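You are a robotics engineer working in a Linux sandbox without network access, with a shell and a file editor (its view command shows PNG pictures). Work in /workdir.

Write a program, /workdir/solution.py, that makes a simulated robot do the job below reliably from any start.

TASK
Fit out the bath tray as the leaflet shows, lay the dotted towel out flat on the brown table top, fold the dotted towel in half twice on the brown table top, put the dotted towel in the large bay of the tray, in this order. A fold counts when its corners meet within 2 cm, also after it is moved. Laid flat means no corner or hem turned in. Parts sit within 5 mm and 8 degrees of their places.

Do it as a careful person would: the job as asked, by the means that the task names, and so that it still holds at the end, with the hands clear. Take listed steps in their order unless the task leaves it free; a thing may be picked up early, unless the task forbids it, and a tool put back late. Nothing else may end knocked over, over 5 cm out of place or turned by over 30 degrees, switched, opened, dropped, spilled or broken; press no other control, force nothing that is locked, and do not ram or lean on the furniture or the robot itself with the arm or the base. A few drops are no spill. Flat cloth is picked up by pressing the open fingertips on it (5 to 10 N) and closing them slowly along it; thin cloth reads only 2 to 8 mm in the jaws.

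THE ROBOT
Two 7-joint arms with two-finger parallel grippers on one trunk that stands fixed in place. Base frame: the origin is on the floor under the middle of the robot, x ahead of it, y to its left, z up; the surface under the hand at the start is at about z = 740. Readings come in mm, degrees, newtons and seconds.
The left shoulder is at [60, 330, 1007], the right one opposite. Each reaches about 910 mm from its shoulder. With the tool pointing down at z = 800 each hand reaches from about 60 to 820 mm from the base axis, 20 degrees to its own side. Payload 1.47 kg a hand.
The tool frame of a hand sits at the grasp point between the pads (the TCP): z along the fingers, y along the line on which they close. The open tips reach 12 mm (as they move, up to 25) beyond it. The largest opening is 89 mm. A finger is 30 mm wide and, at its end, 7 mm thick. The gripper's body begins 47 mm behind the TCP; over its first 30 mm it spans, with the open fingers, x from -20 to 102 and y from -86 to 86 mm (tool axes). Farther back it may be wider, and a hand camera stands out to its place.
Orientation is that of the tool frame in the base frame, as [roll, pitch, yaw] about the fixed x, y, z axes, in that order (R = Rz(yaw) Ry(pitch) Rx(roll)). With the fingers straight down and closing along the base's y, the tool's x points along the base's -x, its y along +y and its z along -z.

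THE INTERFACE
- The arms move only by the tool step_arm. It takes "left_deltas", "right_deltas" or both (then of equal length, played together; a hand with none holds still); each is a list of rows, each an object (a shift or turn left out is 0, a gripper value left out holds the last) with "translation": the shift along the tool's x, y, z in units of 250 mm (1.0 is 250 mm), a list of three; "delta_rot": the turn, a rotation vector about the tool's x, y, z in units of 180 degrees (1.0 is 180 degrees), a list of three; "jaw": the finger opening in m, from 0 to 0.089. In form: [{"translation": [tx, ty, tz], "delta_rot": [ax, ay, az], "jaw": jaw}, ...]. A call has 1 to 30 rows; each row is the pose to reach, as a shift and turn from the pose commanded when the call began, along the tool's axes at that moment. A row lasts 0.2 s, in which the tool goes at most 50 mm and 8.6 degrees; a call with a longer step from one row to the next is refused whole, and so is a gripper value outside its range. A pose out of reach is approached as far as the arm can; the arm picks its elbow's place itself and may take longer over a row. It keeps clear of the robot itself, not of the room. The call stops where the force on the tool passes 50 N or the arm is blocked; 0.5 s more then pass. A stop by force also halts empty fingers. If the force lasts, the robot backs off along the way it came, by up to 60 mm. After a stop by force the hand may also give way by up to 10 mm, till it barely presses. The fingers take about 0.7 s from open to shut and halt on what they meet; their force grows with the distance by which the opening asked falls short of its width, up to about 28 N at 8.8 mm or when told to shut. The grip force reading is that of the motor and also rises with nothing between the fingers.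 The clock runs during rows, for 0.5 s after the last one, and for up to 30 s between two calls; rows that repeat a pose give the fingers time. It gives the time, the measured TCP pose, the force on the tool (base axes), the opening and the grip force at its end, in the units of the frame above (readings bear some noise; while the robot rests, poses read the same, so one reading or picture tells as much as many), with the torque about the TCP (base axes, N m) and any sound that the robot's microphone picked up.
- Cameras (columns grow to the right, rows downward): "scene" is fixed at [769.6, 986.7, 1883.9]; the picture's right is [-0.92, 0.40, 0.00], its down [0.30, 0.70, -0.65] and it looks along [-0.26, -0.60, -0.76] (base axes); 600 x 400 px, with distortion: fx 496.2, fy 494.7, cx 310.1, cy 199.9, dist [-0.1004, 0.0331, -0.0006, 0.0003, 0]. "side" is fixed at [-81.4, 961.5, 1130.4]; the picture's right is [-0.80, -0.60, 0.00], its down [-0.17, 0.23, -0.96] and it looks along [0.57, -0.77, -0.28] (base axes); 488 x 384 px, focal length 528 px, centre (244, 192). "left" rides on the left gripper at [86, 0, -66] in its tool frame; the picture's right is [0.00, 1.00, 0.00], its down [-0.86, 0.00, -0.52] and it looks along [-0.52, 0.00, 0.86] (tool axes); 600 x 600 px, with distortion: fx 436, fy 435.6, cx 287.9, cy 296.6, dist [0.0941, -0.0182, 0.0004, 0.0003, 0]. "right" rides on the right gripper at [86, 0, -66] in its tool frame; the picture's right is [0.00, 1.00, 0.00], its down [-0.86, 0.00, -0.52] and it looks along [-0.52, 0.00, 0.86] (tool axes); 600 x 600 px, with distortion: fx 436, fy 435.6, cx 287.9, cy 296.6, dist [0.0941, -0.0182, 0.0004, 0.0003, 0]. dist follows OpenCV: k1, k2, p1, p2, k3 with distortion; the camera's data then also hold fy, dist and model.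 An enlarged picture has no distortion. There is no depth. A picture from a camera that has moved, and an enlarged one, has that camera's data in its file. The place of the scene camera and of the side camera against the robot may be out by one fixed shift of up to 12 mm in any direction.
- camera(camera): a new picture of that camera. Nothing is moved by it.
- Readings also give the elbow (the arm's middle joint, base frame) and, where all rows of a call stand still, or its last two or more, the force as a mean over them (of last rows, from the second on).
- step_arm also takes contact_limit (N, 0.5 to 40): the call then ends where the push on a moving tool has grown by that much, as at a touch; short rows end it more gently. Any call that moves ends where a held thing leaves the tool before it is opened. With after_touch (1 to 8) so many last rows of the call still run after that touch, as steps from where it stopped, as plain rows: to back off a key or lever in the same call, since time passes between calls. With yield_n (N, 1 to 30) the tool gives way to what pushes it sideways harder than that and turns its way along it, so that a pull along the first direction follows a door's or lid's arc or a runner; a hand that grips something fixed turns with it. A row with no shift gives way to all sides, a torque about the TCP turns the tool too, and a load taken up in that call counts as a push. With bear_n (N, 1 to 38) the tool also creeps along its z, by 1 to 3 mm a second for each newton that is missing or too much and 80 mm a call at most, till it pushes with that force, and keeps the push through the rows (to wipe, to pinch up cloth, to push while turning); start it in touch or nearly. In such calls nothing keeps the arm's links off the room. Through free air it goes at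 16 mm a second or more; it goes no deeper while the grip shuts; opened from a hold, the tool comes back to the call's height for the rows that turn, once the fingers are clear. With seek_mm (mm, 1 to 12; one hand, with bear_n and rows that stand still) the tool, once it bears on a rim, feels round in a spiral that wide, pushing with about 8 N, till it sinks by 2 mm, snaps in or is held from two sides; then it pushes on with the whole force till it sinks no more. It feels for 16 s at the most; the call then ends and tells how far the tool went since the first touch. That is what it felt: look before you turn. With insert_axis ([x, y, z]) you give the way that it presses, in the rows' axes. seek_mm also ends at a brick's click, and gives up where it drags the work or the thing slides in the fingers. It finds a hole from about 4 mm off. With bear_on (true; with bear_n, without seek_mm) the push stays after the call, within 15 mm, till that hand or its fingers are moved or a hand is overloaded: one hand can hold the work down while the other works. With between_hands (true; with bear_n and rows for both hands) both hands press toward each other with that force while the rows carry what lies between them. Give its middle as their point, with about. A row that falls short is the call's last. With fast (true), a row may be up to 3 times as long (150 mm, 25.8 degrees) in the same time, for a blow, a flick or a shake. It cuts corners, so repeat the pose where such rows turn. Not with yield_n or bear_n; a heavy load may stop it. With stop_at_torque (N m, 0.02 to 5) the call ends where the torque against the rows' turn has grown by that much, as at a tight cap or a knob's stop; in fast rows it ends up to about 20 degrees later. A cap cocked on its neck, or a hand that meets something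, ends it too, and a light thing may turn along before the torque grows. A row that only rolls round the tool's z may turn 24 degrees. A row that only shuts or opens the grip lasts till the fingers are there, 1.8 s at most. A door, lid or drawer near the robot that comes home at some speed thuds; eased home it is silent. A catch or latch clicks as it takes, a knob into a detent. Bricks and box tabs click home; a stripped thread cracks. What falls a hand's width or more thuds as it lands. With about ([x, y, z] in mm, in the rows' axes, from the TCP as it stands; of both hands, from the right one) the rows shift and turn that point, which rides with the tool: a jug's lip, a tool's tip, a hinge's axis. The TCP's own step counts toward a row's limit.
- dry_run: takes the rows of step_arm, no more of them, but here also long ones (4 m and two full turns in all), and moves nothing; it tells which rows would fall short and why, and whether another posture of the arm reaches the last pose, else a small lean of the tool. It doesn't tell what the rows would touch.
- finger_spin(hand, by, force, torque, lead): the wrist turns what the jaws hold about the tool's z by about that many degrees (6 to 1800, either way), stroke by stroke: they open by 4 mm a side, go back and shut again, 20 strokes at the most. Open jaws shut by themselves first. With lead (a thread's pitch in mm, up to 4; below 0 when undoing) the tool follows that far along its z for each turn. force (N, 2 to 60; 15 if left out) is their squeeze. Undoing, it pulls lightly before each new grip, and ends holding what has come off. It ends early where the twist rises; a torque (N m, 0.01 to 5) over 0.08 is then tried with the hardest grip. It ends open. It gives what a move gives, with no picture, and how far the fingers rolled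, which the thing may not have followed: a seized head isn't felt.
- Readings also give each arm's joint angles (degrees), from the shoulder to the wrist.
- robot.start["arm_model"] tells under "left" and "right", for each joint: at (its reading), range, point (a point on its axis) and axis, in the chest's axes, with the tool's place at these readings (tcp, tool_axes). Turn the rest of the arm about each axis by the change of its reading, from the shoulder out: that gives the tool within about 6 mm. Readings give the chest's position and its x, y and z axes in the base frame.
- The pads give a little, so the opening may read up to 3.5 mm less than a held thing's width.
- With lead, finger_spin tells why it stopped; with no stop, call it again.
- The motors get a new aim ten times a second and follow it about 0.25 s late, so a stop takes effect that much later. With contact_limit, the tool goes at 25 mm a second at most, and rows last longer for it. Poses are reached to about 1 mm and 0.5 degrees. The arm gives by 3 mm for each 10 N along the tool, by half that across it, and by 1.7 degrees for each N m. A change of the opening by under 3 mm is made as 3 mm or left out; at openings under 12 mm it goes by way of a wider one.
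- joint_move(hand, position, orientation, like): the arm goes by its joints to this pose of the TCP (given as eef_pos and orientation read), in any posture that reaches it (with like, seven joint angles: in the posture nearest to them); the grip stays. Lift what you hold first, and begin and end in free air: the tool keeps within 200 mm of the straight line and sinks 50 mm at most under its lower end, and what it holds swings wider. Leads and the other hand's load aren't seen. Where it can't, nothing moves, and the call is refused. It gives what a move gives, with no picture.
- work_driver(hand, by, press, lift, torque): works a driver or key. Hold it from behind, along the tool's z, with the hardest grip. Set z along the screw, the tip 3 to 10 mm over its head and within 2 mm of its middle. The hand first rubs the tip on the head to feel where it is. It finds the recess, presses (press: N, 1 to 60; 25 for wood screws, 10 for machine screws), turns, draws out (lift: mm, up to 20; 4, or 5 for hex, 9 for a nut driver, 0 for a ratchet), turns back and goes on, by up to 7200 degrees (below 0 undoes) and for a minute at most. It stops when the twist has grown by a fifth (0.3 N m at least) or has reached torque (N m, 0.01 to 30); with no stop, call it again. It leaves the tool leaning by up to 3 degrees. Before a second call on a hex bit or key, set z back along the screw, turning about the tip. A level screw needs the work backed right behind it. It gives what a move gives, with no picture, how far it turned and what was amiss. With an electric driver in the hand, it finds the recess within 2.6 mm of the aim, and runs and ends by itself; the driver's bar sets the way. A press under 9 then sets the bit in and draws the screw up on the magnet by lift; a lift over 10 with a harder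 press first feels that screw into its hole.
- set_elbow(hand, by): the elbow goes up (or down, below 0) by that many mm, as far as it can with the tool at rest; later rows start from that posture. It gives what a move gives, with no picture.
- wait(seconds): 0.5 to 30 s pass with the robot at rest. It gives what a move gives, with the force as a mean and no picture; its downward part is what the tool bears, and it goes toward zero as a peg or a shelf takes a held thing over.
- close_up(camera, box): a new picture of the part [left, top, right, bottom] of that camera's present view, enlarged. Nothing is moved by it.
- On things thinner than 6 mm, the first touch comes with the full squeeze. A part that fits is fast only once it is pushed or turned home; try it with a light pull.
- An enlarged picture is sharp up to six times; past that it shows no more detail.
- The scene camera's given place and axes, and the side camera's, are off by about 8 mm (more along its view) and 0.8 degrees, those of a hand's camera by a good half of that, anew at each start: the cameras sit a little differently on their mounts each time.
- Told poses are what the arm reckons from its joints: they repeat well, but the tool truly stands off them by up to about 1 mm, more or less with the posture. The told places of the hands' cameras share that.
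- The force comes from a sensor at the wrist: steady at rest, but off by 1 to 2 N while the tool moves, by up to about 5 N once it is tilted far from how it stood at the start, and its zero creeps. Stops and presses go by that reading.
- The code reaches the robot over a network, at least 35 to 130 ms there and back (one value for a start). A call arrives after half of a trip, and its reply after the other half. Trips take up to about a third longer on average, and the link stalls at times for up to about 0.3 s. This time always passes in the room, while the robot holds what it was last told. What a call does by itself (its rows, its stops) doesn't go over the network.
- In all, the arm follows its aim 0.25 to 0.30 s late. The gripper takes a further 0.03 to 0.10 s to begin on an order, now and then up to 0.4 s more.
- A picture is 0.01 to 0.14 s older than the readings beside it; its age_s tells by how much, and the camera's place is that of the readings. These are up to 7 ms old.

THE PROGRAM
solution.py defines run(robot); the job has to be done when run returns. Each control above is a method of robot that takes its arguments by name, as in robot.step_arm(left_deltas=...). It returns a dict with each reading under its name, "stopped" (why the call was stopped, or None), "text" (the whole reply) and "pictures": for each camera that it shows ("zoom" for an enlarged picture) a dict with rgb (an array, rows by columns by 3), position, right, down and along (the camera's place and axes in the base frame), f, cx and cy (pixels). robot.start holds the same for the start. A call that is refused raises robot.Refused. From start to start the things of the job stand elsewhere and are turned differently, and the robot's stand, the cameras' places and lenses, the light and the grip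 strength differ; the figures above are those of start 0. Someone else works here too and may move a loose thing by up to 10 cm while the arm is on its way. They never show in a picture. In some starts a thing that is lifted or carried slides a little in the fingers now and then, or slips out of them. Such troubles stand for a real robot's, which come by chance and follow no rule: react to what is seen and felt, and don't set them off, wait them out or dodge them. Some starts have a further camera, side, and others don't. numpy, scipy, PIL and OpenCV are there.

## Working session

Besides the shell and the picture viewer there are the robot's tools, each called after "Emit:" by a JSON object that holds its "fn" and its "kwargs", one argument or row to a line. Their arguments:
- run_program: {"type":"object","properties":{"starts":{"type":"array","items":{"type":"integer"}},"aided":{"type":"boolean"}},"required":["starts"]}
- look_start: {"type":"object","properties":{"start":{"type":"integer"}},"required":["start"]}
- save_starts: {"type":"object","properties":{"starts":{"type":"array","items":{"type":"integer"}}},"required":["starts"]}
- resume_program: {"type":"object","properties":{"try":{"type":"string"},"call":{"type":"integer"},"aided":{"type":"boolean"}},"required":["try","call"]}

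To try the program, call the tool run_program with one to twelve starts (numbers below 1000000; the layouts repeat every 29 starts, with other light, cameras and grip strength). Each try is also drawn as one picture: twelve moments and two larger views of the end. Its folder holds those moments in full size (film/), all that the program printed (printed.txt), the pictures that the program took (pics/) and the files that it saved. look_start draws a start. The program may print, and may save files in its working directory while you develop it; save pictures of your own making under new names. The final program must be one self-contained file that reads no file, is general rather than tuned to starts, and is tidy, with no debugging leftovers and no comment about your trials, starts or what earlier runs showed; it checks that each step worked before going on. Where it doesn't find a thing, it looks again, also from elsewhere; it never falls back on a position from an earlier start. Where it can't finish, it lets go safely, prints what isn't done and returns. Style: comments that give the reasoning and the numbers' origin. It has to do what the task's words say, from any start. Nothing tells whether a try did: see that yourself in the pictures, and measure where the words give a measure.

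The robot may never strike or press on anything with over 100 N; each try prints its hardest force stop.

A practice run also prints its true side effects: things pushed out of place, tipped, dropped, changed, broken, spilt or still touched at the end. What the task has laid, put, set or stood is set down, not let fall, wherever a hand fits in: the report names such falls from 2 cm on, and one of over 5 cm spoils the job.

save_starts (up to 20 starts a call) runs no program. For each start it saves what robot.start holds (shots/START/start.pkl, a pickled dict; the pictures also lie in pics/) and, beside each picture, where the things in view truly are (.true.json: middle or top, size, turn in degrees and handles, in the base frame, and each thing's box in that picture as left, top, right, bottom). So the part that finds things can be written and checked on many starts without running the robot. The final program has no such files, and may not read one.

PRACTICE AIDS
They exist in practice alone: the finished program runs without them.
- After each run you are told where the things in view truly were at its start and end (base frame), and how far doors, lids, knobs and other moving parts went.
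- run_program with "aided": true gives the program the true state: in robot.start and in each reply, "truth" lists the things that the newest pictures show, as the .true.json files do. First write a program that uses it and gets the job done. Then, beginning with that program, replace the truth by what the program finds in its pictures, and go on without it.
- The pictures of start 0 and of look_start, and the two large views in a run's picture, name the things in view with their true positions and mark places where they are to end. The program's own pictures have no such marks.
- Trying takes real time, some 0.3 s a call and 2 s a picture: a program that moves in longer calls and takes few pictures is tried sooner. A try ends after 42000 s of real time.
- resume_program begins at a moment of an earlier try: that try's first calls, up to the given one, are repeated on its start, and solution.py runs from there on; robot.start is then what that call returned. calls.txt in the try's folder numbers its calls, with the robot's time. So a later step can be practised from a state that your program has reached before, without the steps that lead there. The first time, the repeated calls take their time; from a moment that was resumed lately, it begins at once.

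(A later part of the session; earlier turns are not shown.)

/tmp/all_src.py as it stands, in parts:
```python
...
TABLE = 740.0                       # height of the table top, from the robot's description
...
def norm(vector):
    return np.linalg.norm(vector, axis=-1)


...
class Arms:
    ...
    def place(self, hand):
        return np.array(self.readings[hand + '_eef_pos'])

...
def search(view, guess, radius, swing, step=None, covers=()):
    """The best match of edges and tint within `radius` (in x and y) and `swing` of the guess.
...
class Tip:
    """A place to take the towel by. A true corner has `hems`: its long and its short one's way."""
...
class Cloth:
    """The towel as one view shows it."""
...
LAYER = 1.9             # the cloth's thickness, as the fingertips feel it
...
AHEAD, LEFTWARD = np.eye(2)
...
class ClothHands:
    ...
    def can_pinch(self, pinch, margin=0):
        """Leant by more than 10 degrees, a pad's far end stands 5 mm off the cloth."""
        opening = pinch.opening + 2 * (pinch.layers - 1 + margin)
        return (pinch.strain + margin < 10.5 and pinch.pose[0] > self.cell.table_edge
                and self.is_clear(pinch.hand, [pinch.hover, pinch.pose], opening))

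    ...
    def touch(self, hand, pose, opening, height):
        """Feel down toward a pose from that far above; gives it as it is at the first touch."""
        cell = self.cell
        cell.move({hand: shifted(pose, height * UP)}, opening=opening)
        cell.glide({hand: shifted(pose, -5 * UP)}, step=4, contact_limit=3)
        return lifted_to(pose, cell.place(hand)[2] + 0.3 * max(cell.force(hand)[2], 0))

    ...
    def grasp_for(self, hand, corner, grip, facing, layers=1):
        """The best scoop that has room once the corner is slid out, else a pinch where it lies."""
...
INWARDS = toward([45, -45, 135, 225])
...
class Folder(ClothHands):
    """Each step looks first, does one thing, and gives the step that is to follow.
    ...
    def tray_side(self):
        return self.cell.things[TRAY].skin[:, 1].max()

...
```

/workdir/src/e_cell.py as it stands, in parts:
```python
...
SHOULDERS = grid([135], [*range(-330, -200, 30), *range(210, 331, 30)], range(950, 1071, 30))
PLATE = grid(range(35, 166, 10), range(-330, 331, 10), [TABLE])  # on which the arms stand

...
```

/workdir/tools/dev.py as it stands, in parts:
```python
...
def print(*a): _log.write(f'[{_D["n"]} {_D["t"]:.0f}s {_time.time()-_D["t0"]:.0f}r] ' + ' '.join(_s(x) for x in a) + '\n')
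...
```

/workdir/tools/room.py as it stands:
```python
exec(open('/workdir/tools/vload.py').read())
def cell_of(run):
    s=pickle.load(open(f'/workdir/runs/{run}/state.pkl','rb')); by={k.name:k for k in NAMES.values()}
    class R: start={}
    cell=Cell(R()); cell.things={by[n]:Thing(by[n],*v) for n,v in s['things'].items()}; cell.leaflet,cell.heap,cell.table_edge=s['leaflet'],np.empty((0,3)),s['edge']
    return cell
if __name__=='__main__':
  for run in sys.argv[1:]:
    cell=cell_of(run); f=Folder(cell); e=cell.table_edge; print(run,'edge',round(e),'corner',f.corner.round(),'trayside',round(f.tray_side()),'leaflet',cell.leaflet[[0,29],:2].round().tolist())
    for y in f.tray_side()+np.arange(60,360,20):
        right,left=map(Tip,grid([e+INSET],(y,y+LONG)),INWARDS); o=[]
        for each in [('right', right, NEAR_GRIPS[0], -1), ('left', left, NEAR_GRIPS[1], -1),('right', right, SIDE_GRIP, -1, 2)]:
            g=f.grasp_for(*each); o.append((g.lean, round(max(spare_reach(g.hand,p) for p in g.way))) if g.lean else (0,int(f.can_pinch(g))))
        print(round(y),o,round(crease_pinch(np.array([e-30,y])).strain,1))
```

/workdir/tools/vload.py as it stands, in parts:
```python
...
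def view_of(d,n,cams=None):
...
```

```bash
cd /workdir; python3 - <<'E'
import re,glob
import numpy as np
# resting force after contact stops in touch()
out=[]
for f in glob.glob('runs/05[89]_start*/log.txt'):
    L=open(f).read().split('\n'); on=False
    for n,l in enumerate(L):
        if 'FITTED' in l: on=True
        if on and 'stopped:' in l and 'step_' in L[n-1] and 'step_' in L[n-2]:
            a=re.findall(r'([lr])(\d+) \[([^\]]*)\] F\[([^\]]*)\] w(\S+)',L[n-1]); b=re.findall(r'([lr])(\d+) \[([^\]]*)\] F\[([^\]]*)\] w(\S+)',L[n-2])
            if len(a)==1 and len(b)==1 and a[0][0]==b[0][0]:
                pa,pb=eval(a[0][2]),eval(b[0][2]); fa,fb=eval(a[0][3]),eval(b[0][3])
                if pb[2]-pa[2]>0 and abs(pa[0]-pb[0])<3 and abs(pa[1]-pb[1])<3: out.append((fa[2]-fb[2],pb[2]-pa[2],float(a[0][4]),pa[2],f[5:17],n))
o=np.array([x[:4] for x in out]); print(len(o)); print(np.histogram(o[:,0],bins=[-5,0,0.5,0.9,1.5,2,3,4,6,10,100]))
for x in out:
    if x[0]<0.9: print([round(v,1) for v in x[:4]],x[4:])
E
```

```text
399
(array([  5,  19,  93, 193,  68,  20,   1,   0,   0,   0]), array([ -5. ,   0. ,   0.5,   0.9,   1.5,   2. ,   3. ,   4. ,   6. ,
        10. , 100. ]))
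[0.5, 11.3, 0.0, 777.0] ('059_start440', 431)
[0.8, 16.4, 0.0, 766.1] ('059_start440', 530)
[0.6, 19.5, 46.0, 765.1] ('058_start424', 477)
[0.8, 16.7, 46.4, 768.0] ('058_start424', 487)
[0.6, 5.3, 46.4, 766.1] ('058_start424', 490)
[0.6, 19.0, 46.4, 765.2] ('058_start424', 515)
[0.5, 18.4, 46.4, 765.5] ('058_start424', 688)
[0.7, 15.4, 0.0, 766.4] ('058_start424', 741)
[0.7, 16.7, 0.0, 765.9] ('058_start424', 745)
[0.8, 20.6, 53.8, 764.5] ('058_start424', 806)
[0.6, 6.2, 53.8, 763.7] ('058_start424', 809)
[0.9, 3.7, 45.8, 766.8] ('058_start425', 445)
[0.8, 6.0, 46.5, 765.0] ('058_start425', 491)
[0.8, 39.9, 45.8, 768.0] ('058_start425', 500)
[0.3, 6.3, 45.8, 766.1] ('058_start425', 503)
[0.7, 44.7, 45.5, 765.1] ('058_start425', 540)
[0.6, 42.4, 46.5, 766.3] ('058_start425', 727)
[0.8, 19.7, 46.5, 765.2] ('058_start425', 739)
[0.7, 4.0, 45.8, 766.5] ('058_start425', 786)
[0.5, 44.3, 45.8, 766.2] ('058_start425', 829)
[0.7, 5.1, 45.8, 765.2] ('058_start425', 832)
[0.7, 18.0, 46.4, 765.4] ('059_start435', 492)
[0.5, 4.9, 46.0, 766.1] ('059_start435', 505)
[0.5, 16.9, 0.0, 766.4] ('059_start435', 566)
[0.5, 17.1, 0.0, 767.6] ('059_start435', 609)
[0.7, 19.1, 53.9, 764.5] ('059_start435', 676)
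[0.7, 44.8, 46.4, 766.2] ('058_start426', 498)
[0.7, 16.7, 0.0, 765.6] ('058_start426', 571)
[0.6, 20.4, 46.0, 764.7] ('058_start426', 721)
[0.8, 17.2, 0.0, 765.7] ('058_start426', 790)
[0.7, 19.1, 45.6, 765.2] ('058_start418', 477)
[0.9, 17.2, 0.0, 765.9] ('058_start418', 561)
[0.2, 22.0, 54.0, 764.1] ('058_start418', 622)
[0.7, 19.3, 45.5, 765.3] ('058_start407', 455)
[0.8, 19.2, 46.4, 764.9] ('058_start407', 490)
[0.6, 15.5, 0.0, 766.6] ('058_start407', 533)
[0.9, 17.2, 0.0, 765.7] ('058_start407', 537)
[0.7, 19.7, 46.4, 765.0] ('059_start436', 717)
[0.5, 14.4, 0.0, 766.4] ('059_start436', 761)
[0.9, 16.3, 0.0, 766.1] ('059_start436', 779)
[0.8, 43.1, 46.0, 765.2] ('059_start437', 457)
[0.3, 19.1, 46.4, 765.7] ('059_start437', 553)
[0.6, 20.1, 46.4, 765.3] ('059_start437', 783)
[0.8, 16.7, 0.0, 766.0] ('059_start437', 843)
[0.8, 19.0, 46.4, 765.2] ('059_start437', 859)
[0.7, 18.3, 46.0, 765.9] ('059_start437', 996)
[0.5, 19.3, 46.0, 765.3] ('059_start437', 1035)
[0.7, 17.0, 0.0, 765.8] ('058_start423', 505)
[0.8, 18.9, 54.1, 764.2] ('058_start423', 566)
[0.4, 19.5, 45.9, 765.3] ('058_start419', 643)
[-0.5, 20.6, 0.0, 766.4] ('058_start419', 674)
[0.6, 16.2, 0.0, 766.4] ('058_start419', 678)
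[0.8, 19.0, 45.9, 765.2] ('059_start457', 445)
[0.7, 4.6, 45.9, 765.5] ('059_start457', 498)
[0.6, 44.7, 45.9, 764.9] ('059_start457', 596)
[0.5, 18.1, 46.5, 765.3] ('059_start457', 632)
[0.5, 18.4, 46.8, 765.2] ('059_start457', 678)
[0.1, 31.4, 45.6, 777.4] ('059_start457', 687)
[0.4, 12.2, 45.6, 767.9] ('059_start457', 690)
[0.1, 46.1, 46.5, 764.8] ('059_start457', 722)
[0.2, 37.5, 45.9, 770.8] ('059_start457', 731)
[0.5, 16.6, 0.0, 766.1] ('059_start457', 845)
[0.1, 17.0, 0.0, 765.7] ('059_start448', 533)
[0.4, 16.0, 0.0, 765.9] ('059_start448', 598)
[0.6, 17.0, 0.0, 766.8] ('059_start448', 694)
[0.5, 19.8, 46.2, 764.7] ('059_start438', 472)
[0.2, 19.2, 45.9, 764.9] ('059_start438', 509)
[0.3, 16.9, 0.0, 766.1] ('059_start438', 560)
[0.9, 16.0, 0.0, 766.7] ('059_start438', 603)
[0.7, 41.3, 46.4, 768.1] ('058_start408', 470)
[0.8, 19.9, 54.0, 764.2] ('058_start408', 640)
[0.6, 42.6, 46.4, 766.6] ('058_start408', 703)
[0.7, 44.6, 46.4, 764.7] ('058_start408', 777)
[0.5, 19.7, 46.0, 764.9] ('058_start408', 840)
[0.4, 44.6, 46.0, 765.0] ('058_start408', 914)
[0.5, 18.6, 46.1, 765.3] ('058_start434', 506)
[0.7, 17.4, 0.0, 767.1] ('058_start434', 607)
[0.6, 19.0, 46.4, 765.2] ('059_start462', 464)
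[-0.2, 37.5, 46.1, 771.9] ('059_start462', 488)
[0.8, 4.7, 46.4, 766.0] ('059_start462', 584)
[0.8, 18.1, 46.1, 765.7] ('059_start462', 654)
[0.6, 5.6, 46.1, 765.1] ('059_start462', 657)
[0.7, 5.4, 46.1, 765.0] ('059_start462', 669)
[0.4, 5.4, 46.1, 765.8] ('059_start462', 716)
[0.8, 42.7, 46.1, 765.8] ('059_start462', 725)
[0.8, 39.8, 46.1, 769.9] ('059_start462', 751)
[0.9, 6.1, 46.1, 766.8] ('059_start462', 754)
[0.8, 4.6, 46.4, 767.8] ('059_start462', 824)
[0.7, 44.8, 46.4, 765.2] ('059_start462', 849)
[0.7, 4.5, 46.1, 766.7] ('059_start462', 897)
[0.6, 5.4, 45.6, 765.2] ('058_start409', 584)
[0.9, 17.3, 0.0, 766.9] ('058_start409', 623)
[0.5, 15.9, 0.0, 766.1] ('058_start409', 641)
[0.9, 17.0, 0.0, 767.1] ('058_start409', 683)
[-0.5, 18.2, 53.4, 766.5] ('058_start409', 701)
[0.7, 17.8, 54.2, 767.1] ('058_start409', 761)
[-1.7, 20.9, 0.0, 766.5] ('058_start409', 919)
[0.5, 16.7, 0.0, 766.4] ('058_start409', 941)
[0.7, 6.3, 54.0, 763.6] ('059_start451', 558)
[0.5, 3.0, 46.0, 765.8] ('059_start441', 406)
[0.8, 15.8, 0.0, 765.9] ('058_start432', 512)
[0.8, 16.5, 0.0, 766.1] ('058_start432', 534)
[0.8, 44.3, 46.5, 765.5] ('059_start443', 430)
[0.8, 19.9, 46.5, 765.2] ('059_start443', 492)
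[0.1, 16.4, 0.0, 765.9] ('059_start443', 533)
[0.0, 15.8, 0.0, 766.1] ('059_start443', 537)
[-1.2, 20.9, 0.0, 767.4] ('059_start443', 577)
[0.6, 16.9, 0.0, 765.8] ('059_start443', 599)
[0.9, 20.6, 54.5, 764.3] ('059_start443', 659)
[0.4, 19.0, 70.0, 771.7] ('059_start443', 752)
[0.6, 19.4, 46.0, 765.4] ('058_start430', 466)
[0.5, 5.9, 45.6, 766.0] ('058_start430', 478)
[0.7, 18.8, 46.4, 765.4] ('058_start430', 502)
[0.8, 15.9, 0.0, 766.5] ('058_start430', 543)
[0.2, 16.2, 0.0, 766.1] ('058_start430', 547)
[0.7, 19.3, 54.0, 764.6] ('058_start430', 608)
[0.8, 28.0, 70.0, 763.2] ('058_start430', 657)
```

```bash
cd /workdir; sed -i 's/^PLATE = grid(range(35, 166, 10)/PLATE = grid(range(36, 157, 10)/' src/e_cell.py; python3 tools/room.py 059_start437 059_start445 059_start451 | cut -c1-100 | grep -E "edge|^(83|113|103|133) "; cat > /tmp/t.py <<'E'
exec(open('/workdir/tools/vload.py').read())
for run in ('059_start437','059_start445'):
    cell=cell_of(run); cell.heap=np.empty((0,3)); f=Folder(cell); e=cell.table_edge
    corner=Tip(np.array([e+30,230.]),INWARDS[1]); crease=Tip(-80*LEFTWARD,AHEAD)
    g=f.grasp_for('right',corner,crease,-1,2); print(run,g.lean,g.bite, f.can_pinch(g) if not g.lean else '')
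E
python3 /tmp/t.py; sed -n 1,400p src/f_parts.py | head -0
```

```text
059_start437 edge 196 corner [540. 113.] trayside -107 leaflet [[630.0, -110.0], [608.0, 314.0]]
113 [(0, 1), (35, 465), (0, 1)] 0.0
133 [(0, 1), (35, 445), (0, 1)] 0.0
059_start445 edge 246 corner [572.  83.] trayside -257 leaflet [[626.0, -347.0], [604.0, 77.0]]
83 [(35, 288), (45, 460), (45, 408)] 0.0
059_start451 edge 245 corner [565.  83.] trayside -157 leaflet [[644.0, -320.0], [578.0, 98.0]]
83 [(35, 288), (45, 460), (45, 408)] 0.0
103 [(35, 268), (45, 441), (45, 391)] 0.0
059_start437 0 44.0 True
059_start445 0 44.0 True
```

```bash
cd /workdir; for s in 445 451; do grep -E "> (take_by_faces|take |swivel|stow)" runs/059_start$s/log.txt | tail -5 | cut -c1-200; done; cat > /tmp/t.py <<'E'
exec(open('/workdir/tools/vload.py').read())
for run in ('059_start437','059_start445','059_start451'):
    cell=cell_of(run); cell.heap=np.empty((0,3)); f=Folder(cell); e=cell.table_edge; o=[]
    for y in range(-100,200,20):
        corner=Tip(np.array([e+30,y+80.]),INWARDS[1]); crease=Tip(-80*LEFTWARD,AHEAD)
        g=f.grasp_for('right',corner,crease,-1,2); o.append((y,g.lean))
    print(run,round(f.tray_side()),o)
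E
python3 /tmp/t.py
```

```text
[290 626s 1411r] > take left:[<pt 356,93 a90 s1.00 f1.0>,1] 54
[313 662s 1605r] > stow
[316 670s 1611r] > swivel [364.2,-31.2] 93.3 747.6
[323 690s 1665r] > stow
[329 706s 1678r] > take_by_faces [<pt 265,47 a-45 s1.00 f1.0>] [right:S[<pt 219,-33 a2 s1.00 f1.0>,-1] l35 b22] 747.6
[344 719s 1637r] > take left:[<pt 355,90 a90 s1.00 f1.0>,1] 54
[366 760s 1868r] > stow
[369 769s 1875r] > swivel [351.0,-30.7] 90.9 747.6
[377 791s 1923r] > stow
[385 810s 1941r] > take_by_faces [<pt 264,76 a-45 s1.00 f1.0>] [right:S[<pt 218,-5 a2 s1.00 f1.0>,-1] l35 b22] 747.6
059_start437 -107 [(-100, 0), (-80, 0), (-60, 0), (-40, 0), (-20, 0), (0, 0), (20, 0), (40, 0), (60, 0), (80, 0), (100, 0), (120, 0), (140, 0), (160, 0), (180, 0)]
059_start445 -257 [(-100, 25), (-80, 35), (-60, 35), (-40, 35), (-20, 35), (0, 35), (20, 35), (40, 35), (60, 35), (80, 35), (100, 35), (120, 35), (140, 35), (160, 0), (180, 0)]
059_start451 -157 [(-100, 25), (-80, 35), (-60, 35), (-40, 35), (-20, 35), (0, 35), (20, 35), (40, 35), (60, 35), (80, 35), (100, 35), (120, 35), (140, 35), (160, 0), (180, 0)]
```

```bash
cd /workdir; cat tools/stag.py; for r in 058_start407 059_start443 059_start448 055_start323 055_start327; do echo == $r; awk '/> stow/{on=1} on' runs/$r/log.txt | grep -E "> (stow|swivel|take_by|inspect|withdraw|iron)|TOP|PEEK|side " | sed -e 's/area.\{7\}//' -e 's/ open .*sides/ sides/' -e 's/blunt.*//' | cut -c1-170 | head -32; done
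```

```text
#!/usr/bin/env python3
"""stag.py glob...  corner stack in packet coordinates (u: spine->hem, v: crease->hem), bottom first"""
import sys,re,glob,numpy as np
np.set_printoptions(linewidth=200)
for g in sys.argv[1:]:
  for d in sorted(glob.glob('/workdir/runs/'+g)):
    step=None; order=None; out=[]; lines=open(d+'/log.txt').read().split('\n'); w=''
    for i,l in enumerate(lines):
        m=re.match(r'\[(\d+) .*?\] > (stow|inspect|fold_again|fold|unfold|spread|smooth)\b',l)
        if m: step=m[2]
        if step=='stow' and '> take ' in l+' ' and l.rstrip().endswith('take'):
            w=re.search(r' w([\d.]+)',lines[i-1]); w=w[1] if w else ''
        if '] TOP ' in l and step in('stow','inspect'):
            m=re.search(r'area \S+ (\[\[.*?\]\]) open.*frame (\[\[.*?\]\]) sides',l)
            if not m: continue
            c=np.array(eval(m[1]),float); fr=np.array(eval(m[2]),float)
            if np.linalg.norm(c[:,None]-c,axis=-1).max()>70: out.append(f'   {step} mess w{w}'); order=None; continue
            k=np.linalg.norm(fr-c[:,:2].mean(0),axis=1).argmin(); e=[fr[k]-fr[k^1],fr[k]-fr[k^2]]; e.sort(key=lambda v:-np.linalg.norm(v)); e=np.array([v/np.linalg.norm(v) for v in e])
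            if order is None:
                order=np.argsort(c[:,2],kind='stable')
            cc=c[order]; rel=np.c_[(cc[:,:2]-cc[0,:2])@e.T,cc[:,2]-cc[:,2].min()]
            out.append(f"   {l.split(' ')[0][1:]:>4} {step:7s} "+' '.join(f'c{o}({a:3.0f},{b:3.0f},^{z:2.0f})' for o,(a,b,z) in zip(order,rel))+f' gap {np.linalg.norm(c[:,None]-c,axis=-1).max():.0f}'+(f' w{w}' if step=='inspect' else ''))
            if step=='inspect': order=None
    if out: print(d.split('/')[-1]); print('\n'.join(out))
== 058_start407
[330 760s 1896r] > stow (before ironing)
[333 769s 1904r] TOP view72 [[373,63,741],[369,63,742],[374,66,746],[363,53,746]] sides [162,167,206,197] 
[333 769s 1904r] > iron {left:<pt 362,66 a-43 s1.00 f1.0>} 747.6
[337 779s 1937r] > stow
[339 782s 1941r] TOP view73 [[376,63,741],[372,63,742],[381,65,747],[364,51,750]] sides [161,168,204,197] 
[339 782s 1941r] > swivel [449.8,-36.8] 91.4 747.6
[346 805s 2001r] > stow
[349 813s 2009r] TOP view74 [[571,70,741],[572,74,742],[574,70,745],[559,86,747]] sides [198,207,160,172] 
[352 820s 2015r] > take_by_faces [<pt 366,76 a-45 s1.00 f1.0>] [right:S[<pt 319,-4 a1 s1.00 f1.0>,-1] l45 b25] 747.6
[359 838s 2061r]   side [318.9,73.4] [0.0,-2.9] [[522,70,741],[522,73,742],[524,70,745],[509,85,747]]
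[362 848s 2102r] > withdraw {right:[-1.0,-0.0]}
[365 853s 2124r] PEEK let [[522,70,741],[522,74,742],[524,70,745],[507,85,748]] {}
[365 853s 2124r] > swivel [421.4,-1.4] -90 747.6
[370 868s 2172r] > stow
[373 876s 2179r] TOP view78 [[402,102,741],[398,102,742],[401,104,745],[385,86,748]] sides [160,173,207,198] 
[373 876s 2179r] > swivel [470.7,-2.1] -90.5 747.6
[379 894s 2233r] > stow
[383 905s 2242r] TOP view79 [[366,-69,741],[366,-72,742],[365,-71,745],[383,-87,747]] sides [207,194,175,160] 
[386 912s 2249r] > take_by_faces [<pt 364,88 a-45 s1.00 f1.0>] [right:S[<pt 319,1 a-1 s1.00 f1.0>,-1] l45 b25] 747.6
[393 930s 2289r]   side [318.9,87.8] [0.0,0.0] [[324,-70,730],[320,-74,737],[320,-78,740],[338,-92,749]]
[397 939s 2334r] PEEK held [[316,-66,746],[316,-69,748],[316,-78,748],[332,-88,754]] {right:[345,1,743]}
[401 955s 2483r] > inspect
[403 960s 2487r] TOP view83 [[635,-267,747],[635,-257,747],[631,-246,747],[614,-237,757]] sides [200,208,161,181] 
== 059_start443
[407 900s 2263r] > stow
[410 909s 2270r] TOP view81 [[414,68,743],[417,68,741],[408,65,744],[408,75,742]] sides [161,168,211,183] 
[410 909s 2270r] > swivel [495.7,-24.9] 94.0 747.6
[417 929s 2309r] > stow
[420 937s 2315r] TOP view82 [[452,77,743],[454,76,741],[477,74,746],[447,87,741]] sides [157,167,203,193] 
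[420 937s 2316r] > swivel [508.7,-31.2] 79.5 747.6
[426 957s 2351r] > stow
[430 965s 2357r] TOP view83 [[614,77,743],[614,75,741],[612,56,746],[623,85,741]] sides [197,201,159,167] 
[433 972s 2363r] > take_by_faces [<pt 420,77 a-45 s1.00 f1.0>] [right:S[<pt 368,-2 a1 s1.00 f1.0>,-1] l45 b25] 747.6
[440 991s 2388r]   side [368.1,77.3] [0.0,-0.1] [[562,75,743],[562,73,741],[560,54,746],[571,83,741]]
[443 1000s 2411r] > withdraw {right:[-1.0,-0.0]}
[446 1005s 2422r] PEEK let [[561,76,743],[561,73,741],[560,55,746],[570,83,741]] {}
[446 1005s 2422r] > swivel [470.5,-0.2] -90 747.6
[451 1019s 2459r] > stow
[454 1027s 2465r] TOP view87 [[446,94,743],[449,93,741],[465,92,746],[439,102,741]] sides [157,167,201,201] 
[454 1027s 2465r] > swivel [520.8,-1.7] -90.6 747.6
[460 1047s 2494r] > stow
[463 1054s 2499r] TOP view88 [[424,-73,743],[424,-71,741],[429,-59,747],[415,-81,741]] sides [202,202,168,159] 
[466 1061s 2504r] > take_by_faces [<pt 415,87 a-45 s1.00 f1.0>] [right:S[<pt 368,4 a-2 s1.00 f1.0>,-1] l45 b25] 747.6
[473 1078s 2528r]   side [368.1,87.0] [0.0,-0.2] [[375,-74,739],[375,-72,736],[379,-60,745],[366,-82,737]]
[477 1087s 2550r] PEEK held [[371.0,-71.0,748.0],[371.0,-69.0,745.0],[380.0,-60.0,760.0],[362.0,-77.0,750.0]] [395.0,3.0,743.0] 4.0
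[480 1098s 2597r] PEEK hung [[373.0,-260.0,1057.0],[421.0,-261.0,1061.0],[357.0,-301.0,1049.0],[348.0,-304.0,1052.0]] [404.0,-330.0,1046.0] 4.0
[482 1100s 2610r] PEEK rim [[463.0,-257.0,928.0],[501.0,-257.0,931.0],[448.0,-286.0,923.0],[437.0,-282.0,920.0]] [491.0,-329.0,916.0] 4.0
[484 1102s 2619r] PEEK trail [[552.0,-250.0,873.0],[581.0,-260.0,876.0],[533.0,-275.0,869.0],[518.0,-268.0,867.0]] [565.0,-329.0,861.0] 4.0
[486 1103s 2627r] PEEK low [[622.0,-250.0,827.0],[631.0,-259.0,826.0],[602.0,-265.0,830.0],[593.0,-247.0,831.0]] [614.0,-330.0,814.0] 4.0
[488 1104s 2635r] PEEK down [[654.0,-250.0,795.0],[654.0,-258.0,796.0],[643.0,-263.0,800.0],[644.0,-241.0,805.0]] [641.0,-330.0,783.0] 4.0
[490 1106s 2642r] PEEK opened [[678.0,-251.0,748.0],[680.0,-259.0,747.0],[670.0,-260.0,753.0],[683.0,-243.0,747.0]]
[491 1108s 2643r] > inspect
[493 1112s 2647r] TOP view91 [[678,-251,748],[680,-259,747],[670,-260,753],[683,-243,747]] sides [199,210,159,168] 
== 059_start448
[411 894s 2107r] > stow
[414 903s 2114r] TOP view82 [[430,62,757],[425,57,765],[428,61,743],[435,63,750]] sides [161,161,201,203] 
[414 903s 2114r] > swivel [512.4,-34.0] 92.9 747.6
[420 921s 2147r] > stow
[423 928s 2153r] TOP view83 [[622,47,752],[616,53,761],[620,48,743],[622,42,746]] sides [202,204,160,163] 
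[426 935s 2159r] > take_by_faces [<pt 418,44 a-45 s1.00 f1.0>] [right:S[<pt 368,-36 a1 s1.00 f1.0>,-1] l45 b25] 747.6
[433 954s 2184r]   side [368.4,41.9] [0.0,-2.2] [[573,44,751],[565,51,759],[571,45,743],[574,39,744]]
[436 963s 2205r] > withdraw {right:[-1.0,-0.0]}
[439 967s 2216r] PEEK let [[573,44,751],[564,51,757],[572,45,743],[574,39,744]] {}
[439 967s 2216r] > swivel [470.9,-34.0] -90 747.6
[444 982s 2242r] > stow
[447 989s 2248r] TOP view87 [[449,71,750],[441,62,755],[449,70,743],[455,73,743]] sides [159,164,203,201] 
[447 989s 2248r] > swivel [523.5,-33.4] -92.0 747.6
[453 1008s 2276r] > stow
[456 1015s 2282r] TOP view88 [[420,-108,749],[430,-115,755],[420,-106,743],[418,-100,743]] sides [203,201,164,159] 
[459 1022s 2288r] > take_by_faces [<pt 420,52 a-45 s1.00 f1.0>] [right:S[<pt 368,-30 a-2 s1.00 f1.0>,-1] l45 b25] 747.6
[466 1040s 2318r]   side [368.4,52.7] [0.0,0.5] [[368,-110,742],[377,-117,755],[369,-108,734],[366,-101,740]]
[470 1049s 2342r] PEEK held [[367.0,-111.0,755.0],[377.0,-117.0,759.0],[368.0,-106.0,748.0],[365.0,-97.0,751.0]] [394.0,-30.0,740.0] 4.9
[473 1059s 2389r] PEEK hung [[380.0,-406.0,1065.0],[359.0,-460.0,1027.0],[436.0,-415.0,1061.0],[396.0,-412.0,1064.0]] [407.0,-481.0,1046.0] 4.3
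[475 1062s 2399r] PEEK rim [[473.0,-400.0,936.0],[441.0,-437.0,901.0],[510.0,-407.0,933.0],[483.0,-410.0,935.0]] [492.0,-479.0,916.0] 4.3
[477 1064s 2412r] PEEK trail [[552.0,-401.0,884.0],[518.0,-438.0,848.0],[596.0,-414.0,876.0],[563.0,-410.0,882.0]] [566.0,-480.0,862.0] 4.3
[479 1065s 2421r] PEEK low [[611.0,-398.0,838.0],[567.0,-421.0,815.0],[637.0,-407.0,828.0],[617.0,-408.0,835.0]] [616.0,-478.0,814.0] 4.3
[481 1067s 2432r] PEEK down [[642.0,-399.0,806.0],[627.0,-392.0,800.0],[664.0,-408.0,795.0],[647.0,-410.0,803.0]] [642.0,-480.0,782.0] 4.3
[483 1068s 2437r] PEEK opened [[664.0,-397.0,779.0],[653.0,-390.0,781.0],[670.0,-406.0,774.0],[666.0,-412.0,783.0]]
[484 1071s 2442r] > inspect
[486 1075s 2445r] TOP view91 [[683,-398,753],[671,-390,760],[686,-408,749],[689,-412,749]] sides [200,206,159,172] 
== 055_start323
[347 755s 1402r] > stow
[349 758s 1405r] TOP view74 [[474,83,744],[473,76,760],[456,68,741],[456,66,746]] sides [161,161,209,202] 
[349 758s 1405r] > swivel [533.2,-24.1] -89.4 747.6
[355 775s 1435r] > stow
[358 782s 1440r] TOP view75 [[421,-82,745],[429,-84,758],[436,-98,741],[439,-99,746]] sides [212,201,163,160] 
[361 789s 1446r] > take_by_faces [<pt 418,60 a-45 s1.00 f1.0>] [right:S[<pt 368,-21 a-2 s1.00 f1.0>,-1] l45 b25] 747.6
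[368 807s 1476r]   side [368.1,61.3] [0.0,1.4] [[369,-89,741],[378,-89,756],[385,-99,741],[388,-100,743]]
[371 815s 1499r] PEEK held [[363,-85,747],[375,-84,762],[380,-97,741],[381,-98,742]] {right:[394,-19,742]}
[375 833s 1591r] > inspect
[377 837s 1595r] TOP view79 [[684,-358,751],[675,-361,767],[670,-357,747],[669,-357,750]] sides [202,208,160,158] 
== 055_start327
[387 895s 1707r] > stow
[389 898s 1710r] TOP view78 [[445,76,751],[438,76,751],[433,72,743],[433,70,741]] sides [157,156,205,204] 
[389 898s 1710r] > swivel [528.3,-18.6] -83.6 747.6
[395 917s 1740r] > stow
[399 926s 1747r] TOP view79 [[425,-70,751],[424,-78,751],[427,-82,743],[429,-83,741]] sides [206,204,156,156] 
[402 934s 1754r] > take_by_faces [<pt 426,79 a-45 s1.00 f1.0>] [right:S[<pt 368,1 a-1 s1.00 f1.0>,-1] l45 b25] 747.6
[409 952s 1779r]   side [368.0,79.5] [0.0,0.3] [[363,-72,741],[362,-78,738],[369,-83,731],[371,-83,730]]
[412 960s 1802r] PEEK held [[366,-70,768],[361,-76,758],[362,-79,742],[365,-79,740]] {right:[394,2,741]}
[416 977s 1879r] > inspect
[418 981s 1883r] TOP view83 [[689,-253,757],[693,-252,757],[691,-249,748],[690,-252,747]] sides [202,205,157,157] 
```

```bash
cd /workdir; sed -n 385,440p runs/059_start457/log.txt | grep -v "  \. " | cut -c1-330; tail -c 2500 tools/dev.py; sed -n 278,290p src/i_fold.py
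```

```text
[188 383s 563r] > pick_up
[191 389s 569r]   look left view45
[191 389s 569r] TOP view45 area 0.227 [[629,-132,741],[741,-152,752],[527,-165,761],[445,-146,742]] open 0.22 top 801.0  frame [[441,-371],[437,-157],[730,-155],[677,-42]] sides [361,266,213,125] blunt [172,12,5,17] tips [<C- 447,-147 a-9 s0.67 f1.0>,<pt 739,-157 a159 s0.27 f1.0>,<pt 697,-68 a-155 s0.20 f1.0>,<pt 528,-83 a-41 s0
[191 389s 569r] > slide {right:<pt 739,-157 a159 s0.27 f1.0>} {right:[[-45,130]]} 747.6 45
[197 408s 639r] > pick_up
[200 416s 646r]   look left view46
[200 416s 647r] TOP view46 area 0.251 [[584,-50,741],[690,-41,745],[564,-160,760],[451,-166,744]] open 0.25 top 798.0  frame [[446,-186],[565,57],[695,-494],[593,39]] sides [397,33,271,543] blunt [19,10,327,2] tips [<C- 654,-142 a166 s0.75 f0.8>,<pt 690,-41 a141 s0.22 f1.0>,<pt 580,56 a-93 s0.20 f1.0>,<pt 451,-167 a18 s0.17 f1.0
[200 416s 647r] > take right:[<pt 451,-167 a18 s0.17 f1.0>,1] 46 left:[<pt 667,27 a-122 s0.11 f1.0>,-1] 46
[203 425s 654r]   look right view47
[203 425s 654r] > close_on right:[<pt 452,-167 a17 s0.17 f1.0>,1] 46
[207 435s 691r] PINCHED {right:2.5}
[209 439s 715r]   look left view48
[209 439s 715r] > close_on left:[<C+ 669,32 a-111 s0.64 f1.0>,-1] 46
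[215 450s 786r] PINCHED {left:2.5}
[215 450s 786r] > shake_out
[217 459s 851r] STRETCHED 439.7 {right:2.5,left:2.5}
[217 459s 851r] > lay_open 439.7
[218 463s 881r] > let_go right [-0.0,-1.0]
[221 469s 918r] > spread
[223 472s 936r]   look right view49
[223 472s 936r] TOP view49 area 0.481 [[493,339,744],[674,375,741],[496,142,744],[693,-7,747]] open 0.48 top 772.0  frame [[669,23],[493,341],[733,-38],[683,433]] sides [89,211,363,474] blunt [3,2,37,30] tips [<C+ 495,341 a-19 s1.00 f1.0>,<C- 496,142 a13 s1.00 f1.0>,<C- 686,-9 a80 s0.63 f0.8>,<pt 731,3 a140 s0.19 f1.0>]
[223 472s 936r] > take right:[<C- 496,142 a13 s1.00 f1.0>,1] 46
, s.things[k], _tr(k)), True)
_wrap(Cell, 'matches', lambda s, r, v, k, rests: print('  matches', k, r[:4], _tr(k)), True)
_wrap(Cell, 'examine', lambda s, r, k, p: print('  examined', k, s.things.get(k), _tr(k)))
_wrap(Cell, 'survey', lambda s, r: (save_state(s), print('surveyed', {h: c.mount for h, c in s.cameras.items()}, 'edge', s.table_edge, 'leaflet', s.leaflet[[0, 29], :2], *[f'\n      {_s(t)} {_tr(k)}' for k, t in s.things.items()])))
for _n in ('pick', 'set_down', 'insert', 'plan_tipping', 'recover'): _wrap(Fitter, _n)
_wrap(Fitter, 'lower', lambda s, r, *a: print('  lowered to', r), True)
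_wrap(Fitter, 'fit_out', lambda s, r: (save_state(s.cell), print('FITTED')), True)
_wrap(Fitter, 'is_seated', lambda s, r, step: print('SEATED' if r else 'NOT SEATED', s.seat(*step), _tr(step[0])), True)
_confirm = confirm
def confirm(view, guess, radius, covers=(), freedom=RESTING, least=0.6):
    t = _confirm(view, guess, radius, covers, freedom, least)
    if freedom is not RESTING or least in (0.1, 0.4): print('  confirm', view, t, 'shift', t.centre - guess.centre, _tr(t.shape))
    return t
def _tw():
    t = true('dotted towel'); return f"{_s(np.array(t['own_corners']).astype(int))} open {t['lies_open']} top {t.get('top_z')} " + str({k: v for k, v in t.items() if k not in ('name', 'centre', 'corners', 'own_corners', 'lies_open', 'top_z', 'box')} or '') if t else ''
_wrap(Folder, 'overview', lambda s, r, *a: print('TOP', r.plan.view, f'area {r.area / LONG / SHORT:.3f}', _tw(), 'frame', np.array([t.place for t in r.frame()]).round().astype(int), 'sides', sides(r.frame()).round().astype(int), 'blunt', [round(t.missing) for t in r.frame()], 'tips', r.tips()[:4]), True)
_wrap(Folder, 'close_on', lambda s, r, p: print('PINCHED', {p.hand: s.cell.opening(p.hand)}))
_wrap(Folder, 'stretch', lambda s, r: print('STRETCHED', r, {h: s.cell.opening(h) for h in s.holds}), True)
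_wrap(Folder, 'find_room', lambda s, r: (save_state(s.cell), print('ROOM', r, r - [s.cell.table_edge + SHORT, s.cell.things[TRAY].centre[1] + 143])), True)
for _n in ('pick_up', 'shake_out', 'take', 'take_by_faces', 'withdraw', 'let_go', 'recover', 'spread', 'smooth', 'iron', 'slide', 'draw_out', 'lay_open', 'fold', 'fold_again', 'unfold', 'stow', 'swivel', 'inspect'): _wrap(Folder, _n)
#HOOKS
_run = run
def run(robot):
    _D['truth'] = robot.start.get('truth'); _D['t0'] = _time.time()
    try: _run(robot)
    except Exception: print(_tb.format_exc()); _sys.stdout.write('EXC\n')
    print('END')
        """Take the towel by two points, or by these near corners, and lay it down anew."""
        tips = [Tip(corner.bite(max(corner.missing - 3, 0)), corner.inward) for corner in corners]
        grasps = self.near_grasps(tips) if tips else ()
        if grasps and all(grasp.lean for grasp in grasps):
            self.take_by_faces(tips, grasps)
        else:
            pinches = self.choose(tips or self.overview().tips())
            self.shunned += [pinch.tip.place for pinch in pinches]
            self.take(*pinches)
        return self.shake_out()

    def shake_out(self):
        """Hang up what the hands have, and lay it down; their span tells which points it is."""
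```

```bash
cd /workdir; cat > /tmp/t.py <<'E'
exec(open('/workdir/tools/vload.py').read())
import re
for d in sorted(glob.glob('/workdir/runs/0[45][5-9]_start*')):
    try: L=open(d+'/log.txt').read().split('\n')
    except: continue
    for n,l in enumerate(L):
        m=re.search(r'> slide \{\w+:<\S+ (-?\d+),(-?\d+) .*\[\[-45,130\]\]',l)
        if not m: continue
        far=np.array([int(m[1]),int(m[2])],float)
        t=next((x for x in L[n:n+30] if 'TOP view' in x),None)
        if not t: continue
        v=view_of(d.split('/')[-1],int(re.search(r'TOP view(\d+)',t)[1])); c=np.array(v.raw['dotted towel']['own_corners'],float)[:,:2]
        tips=Cloth(v,c.mean(0),330,TABLE+LAYER+1).tips(); exp=far+[-45,130]
        a=min(tips,key=lambda t:norm(t.place-exp))
        ends=max(itertools.combinations(tips,2),key=lambda p:norm(p[0].place-p[1].place)+100*sum(min(t.score,.3) for t in p)); b=max(ends,key=lambda t:t.place[0])
        print(d[-12:],'exp',exp,'c1',c[1],'nearest off',round(norm(a.place-c[1])),'farthest off',round(norm(b.place-c[1])))
E
python3 /tmp/t.py
```

```text
057_start353 exp [673.  48.] c1 [686.  45.] nearest off 1 farthest off 68
057_start370 exp [694. -26.] c1 [692. -38.] nearest off 2 farthest off 2
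057_start370 exp [645.  91.] c1 [650. 116.] nearest off 2 farthest off 77
057_start380 exp [662. 161.] c1 [623. 142.] nearest off 31 farthest off 72
059_start440 exp [672.  49.] c1 [682.  54.] nearest off 1 farthest off 1
059_start457 exp [694. -27.] c1 [690. -41.] nearest off 0 farthest off 71
```

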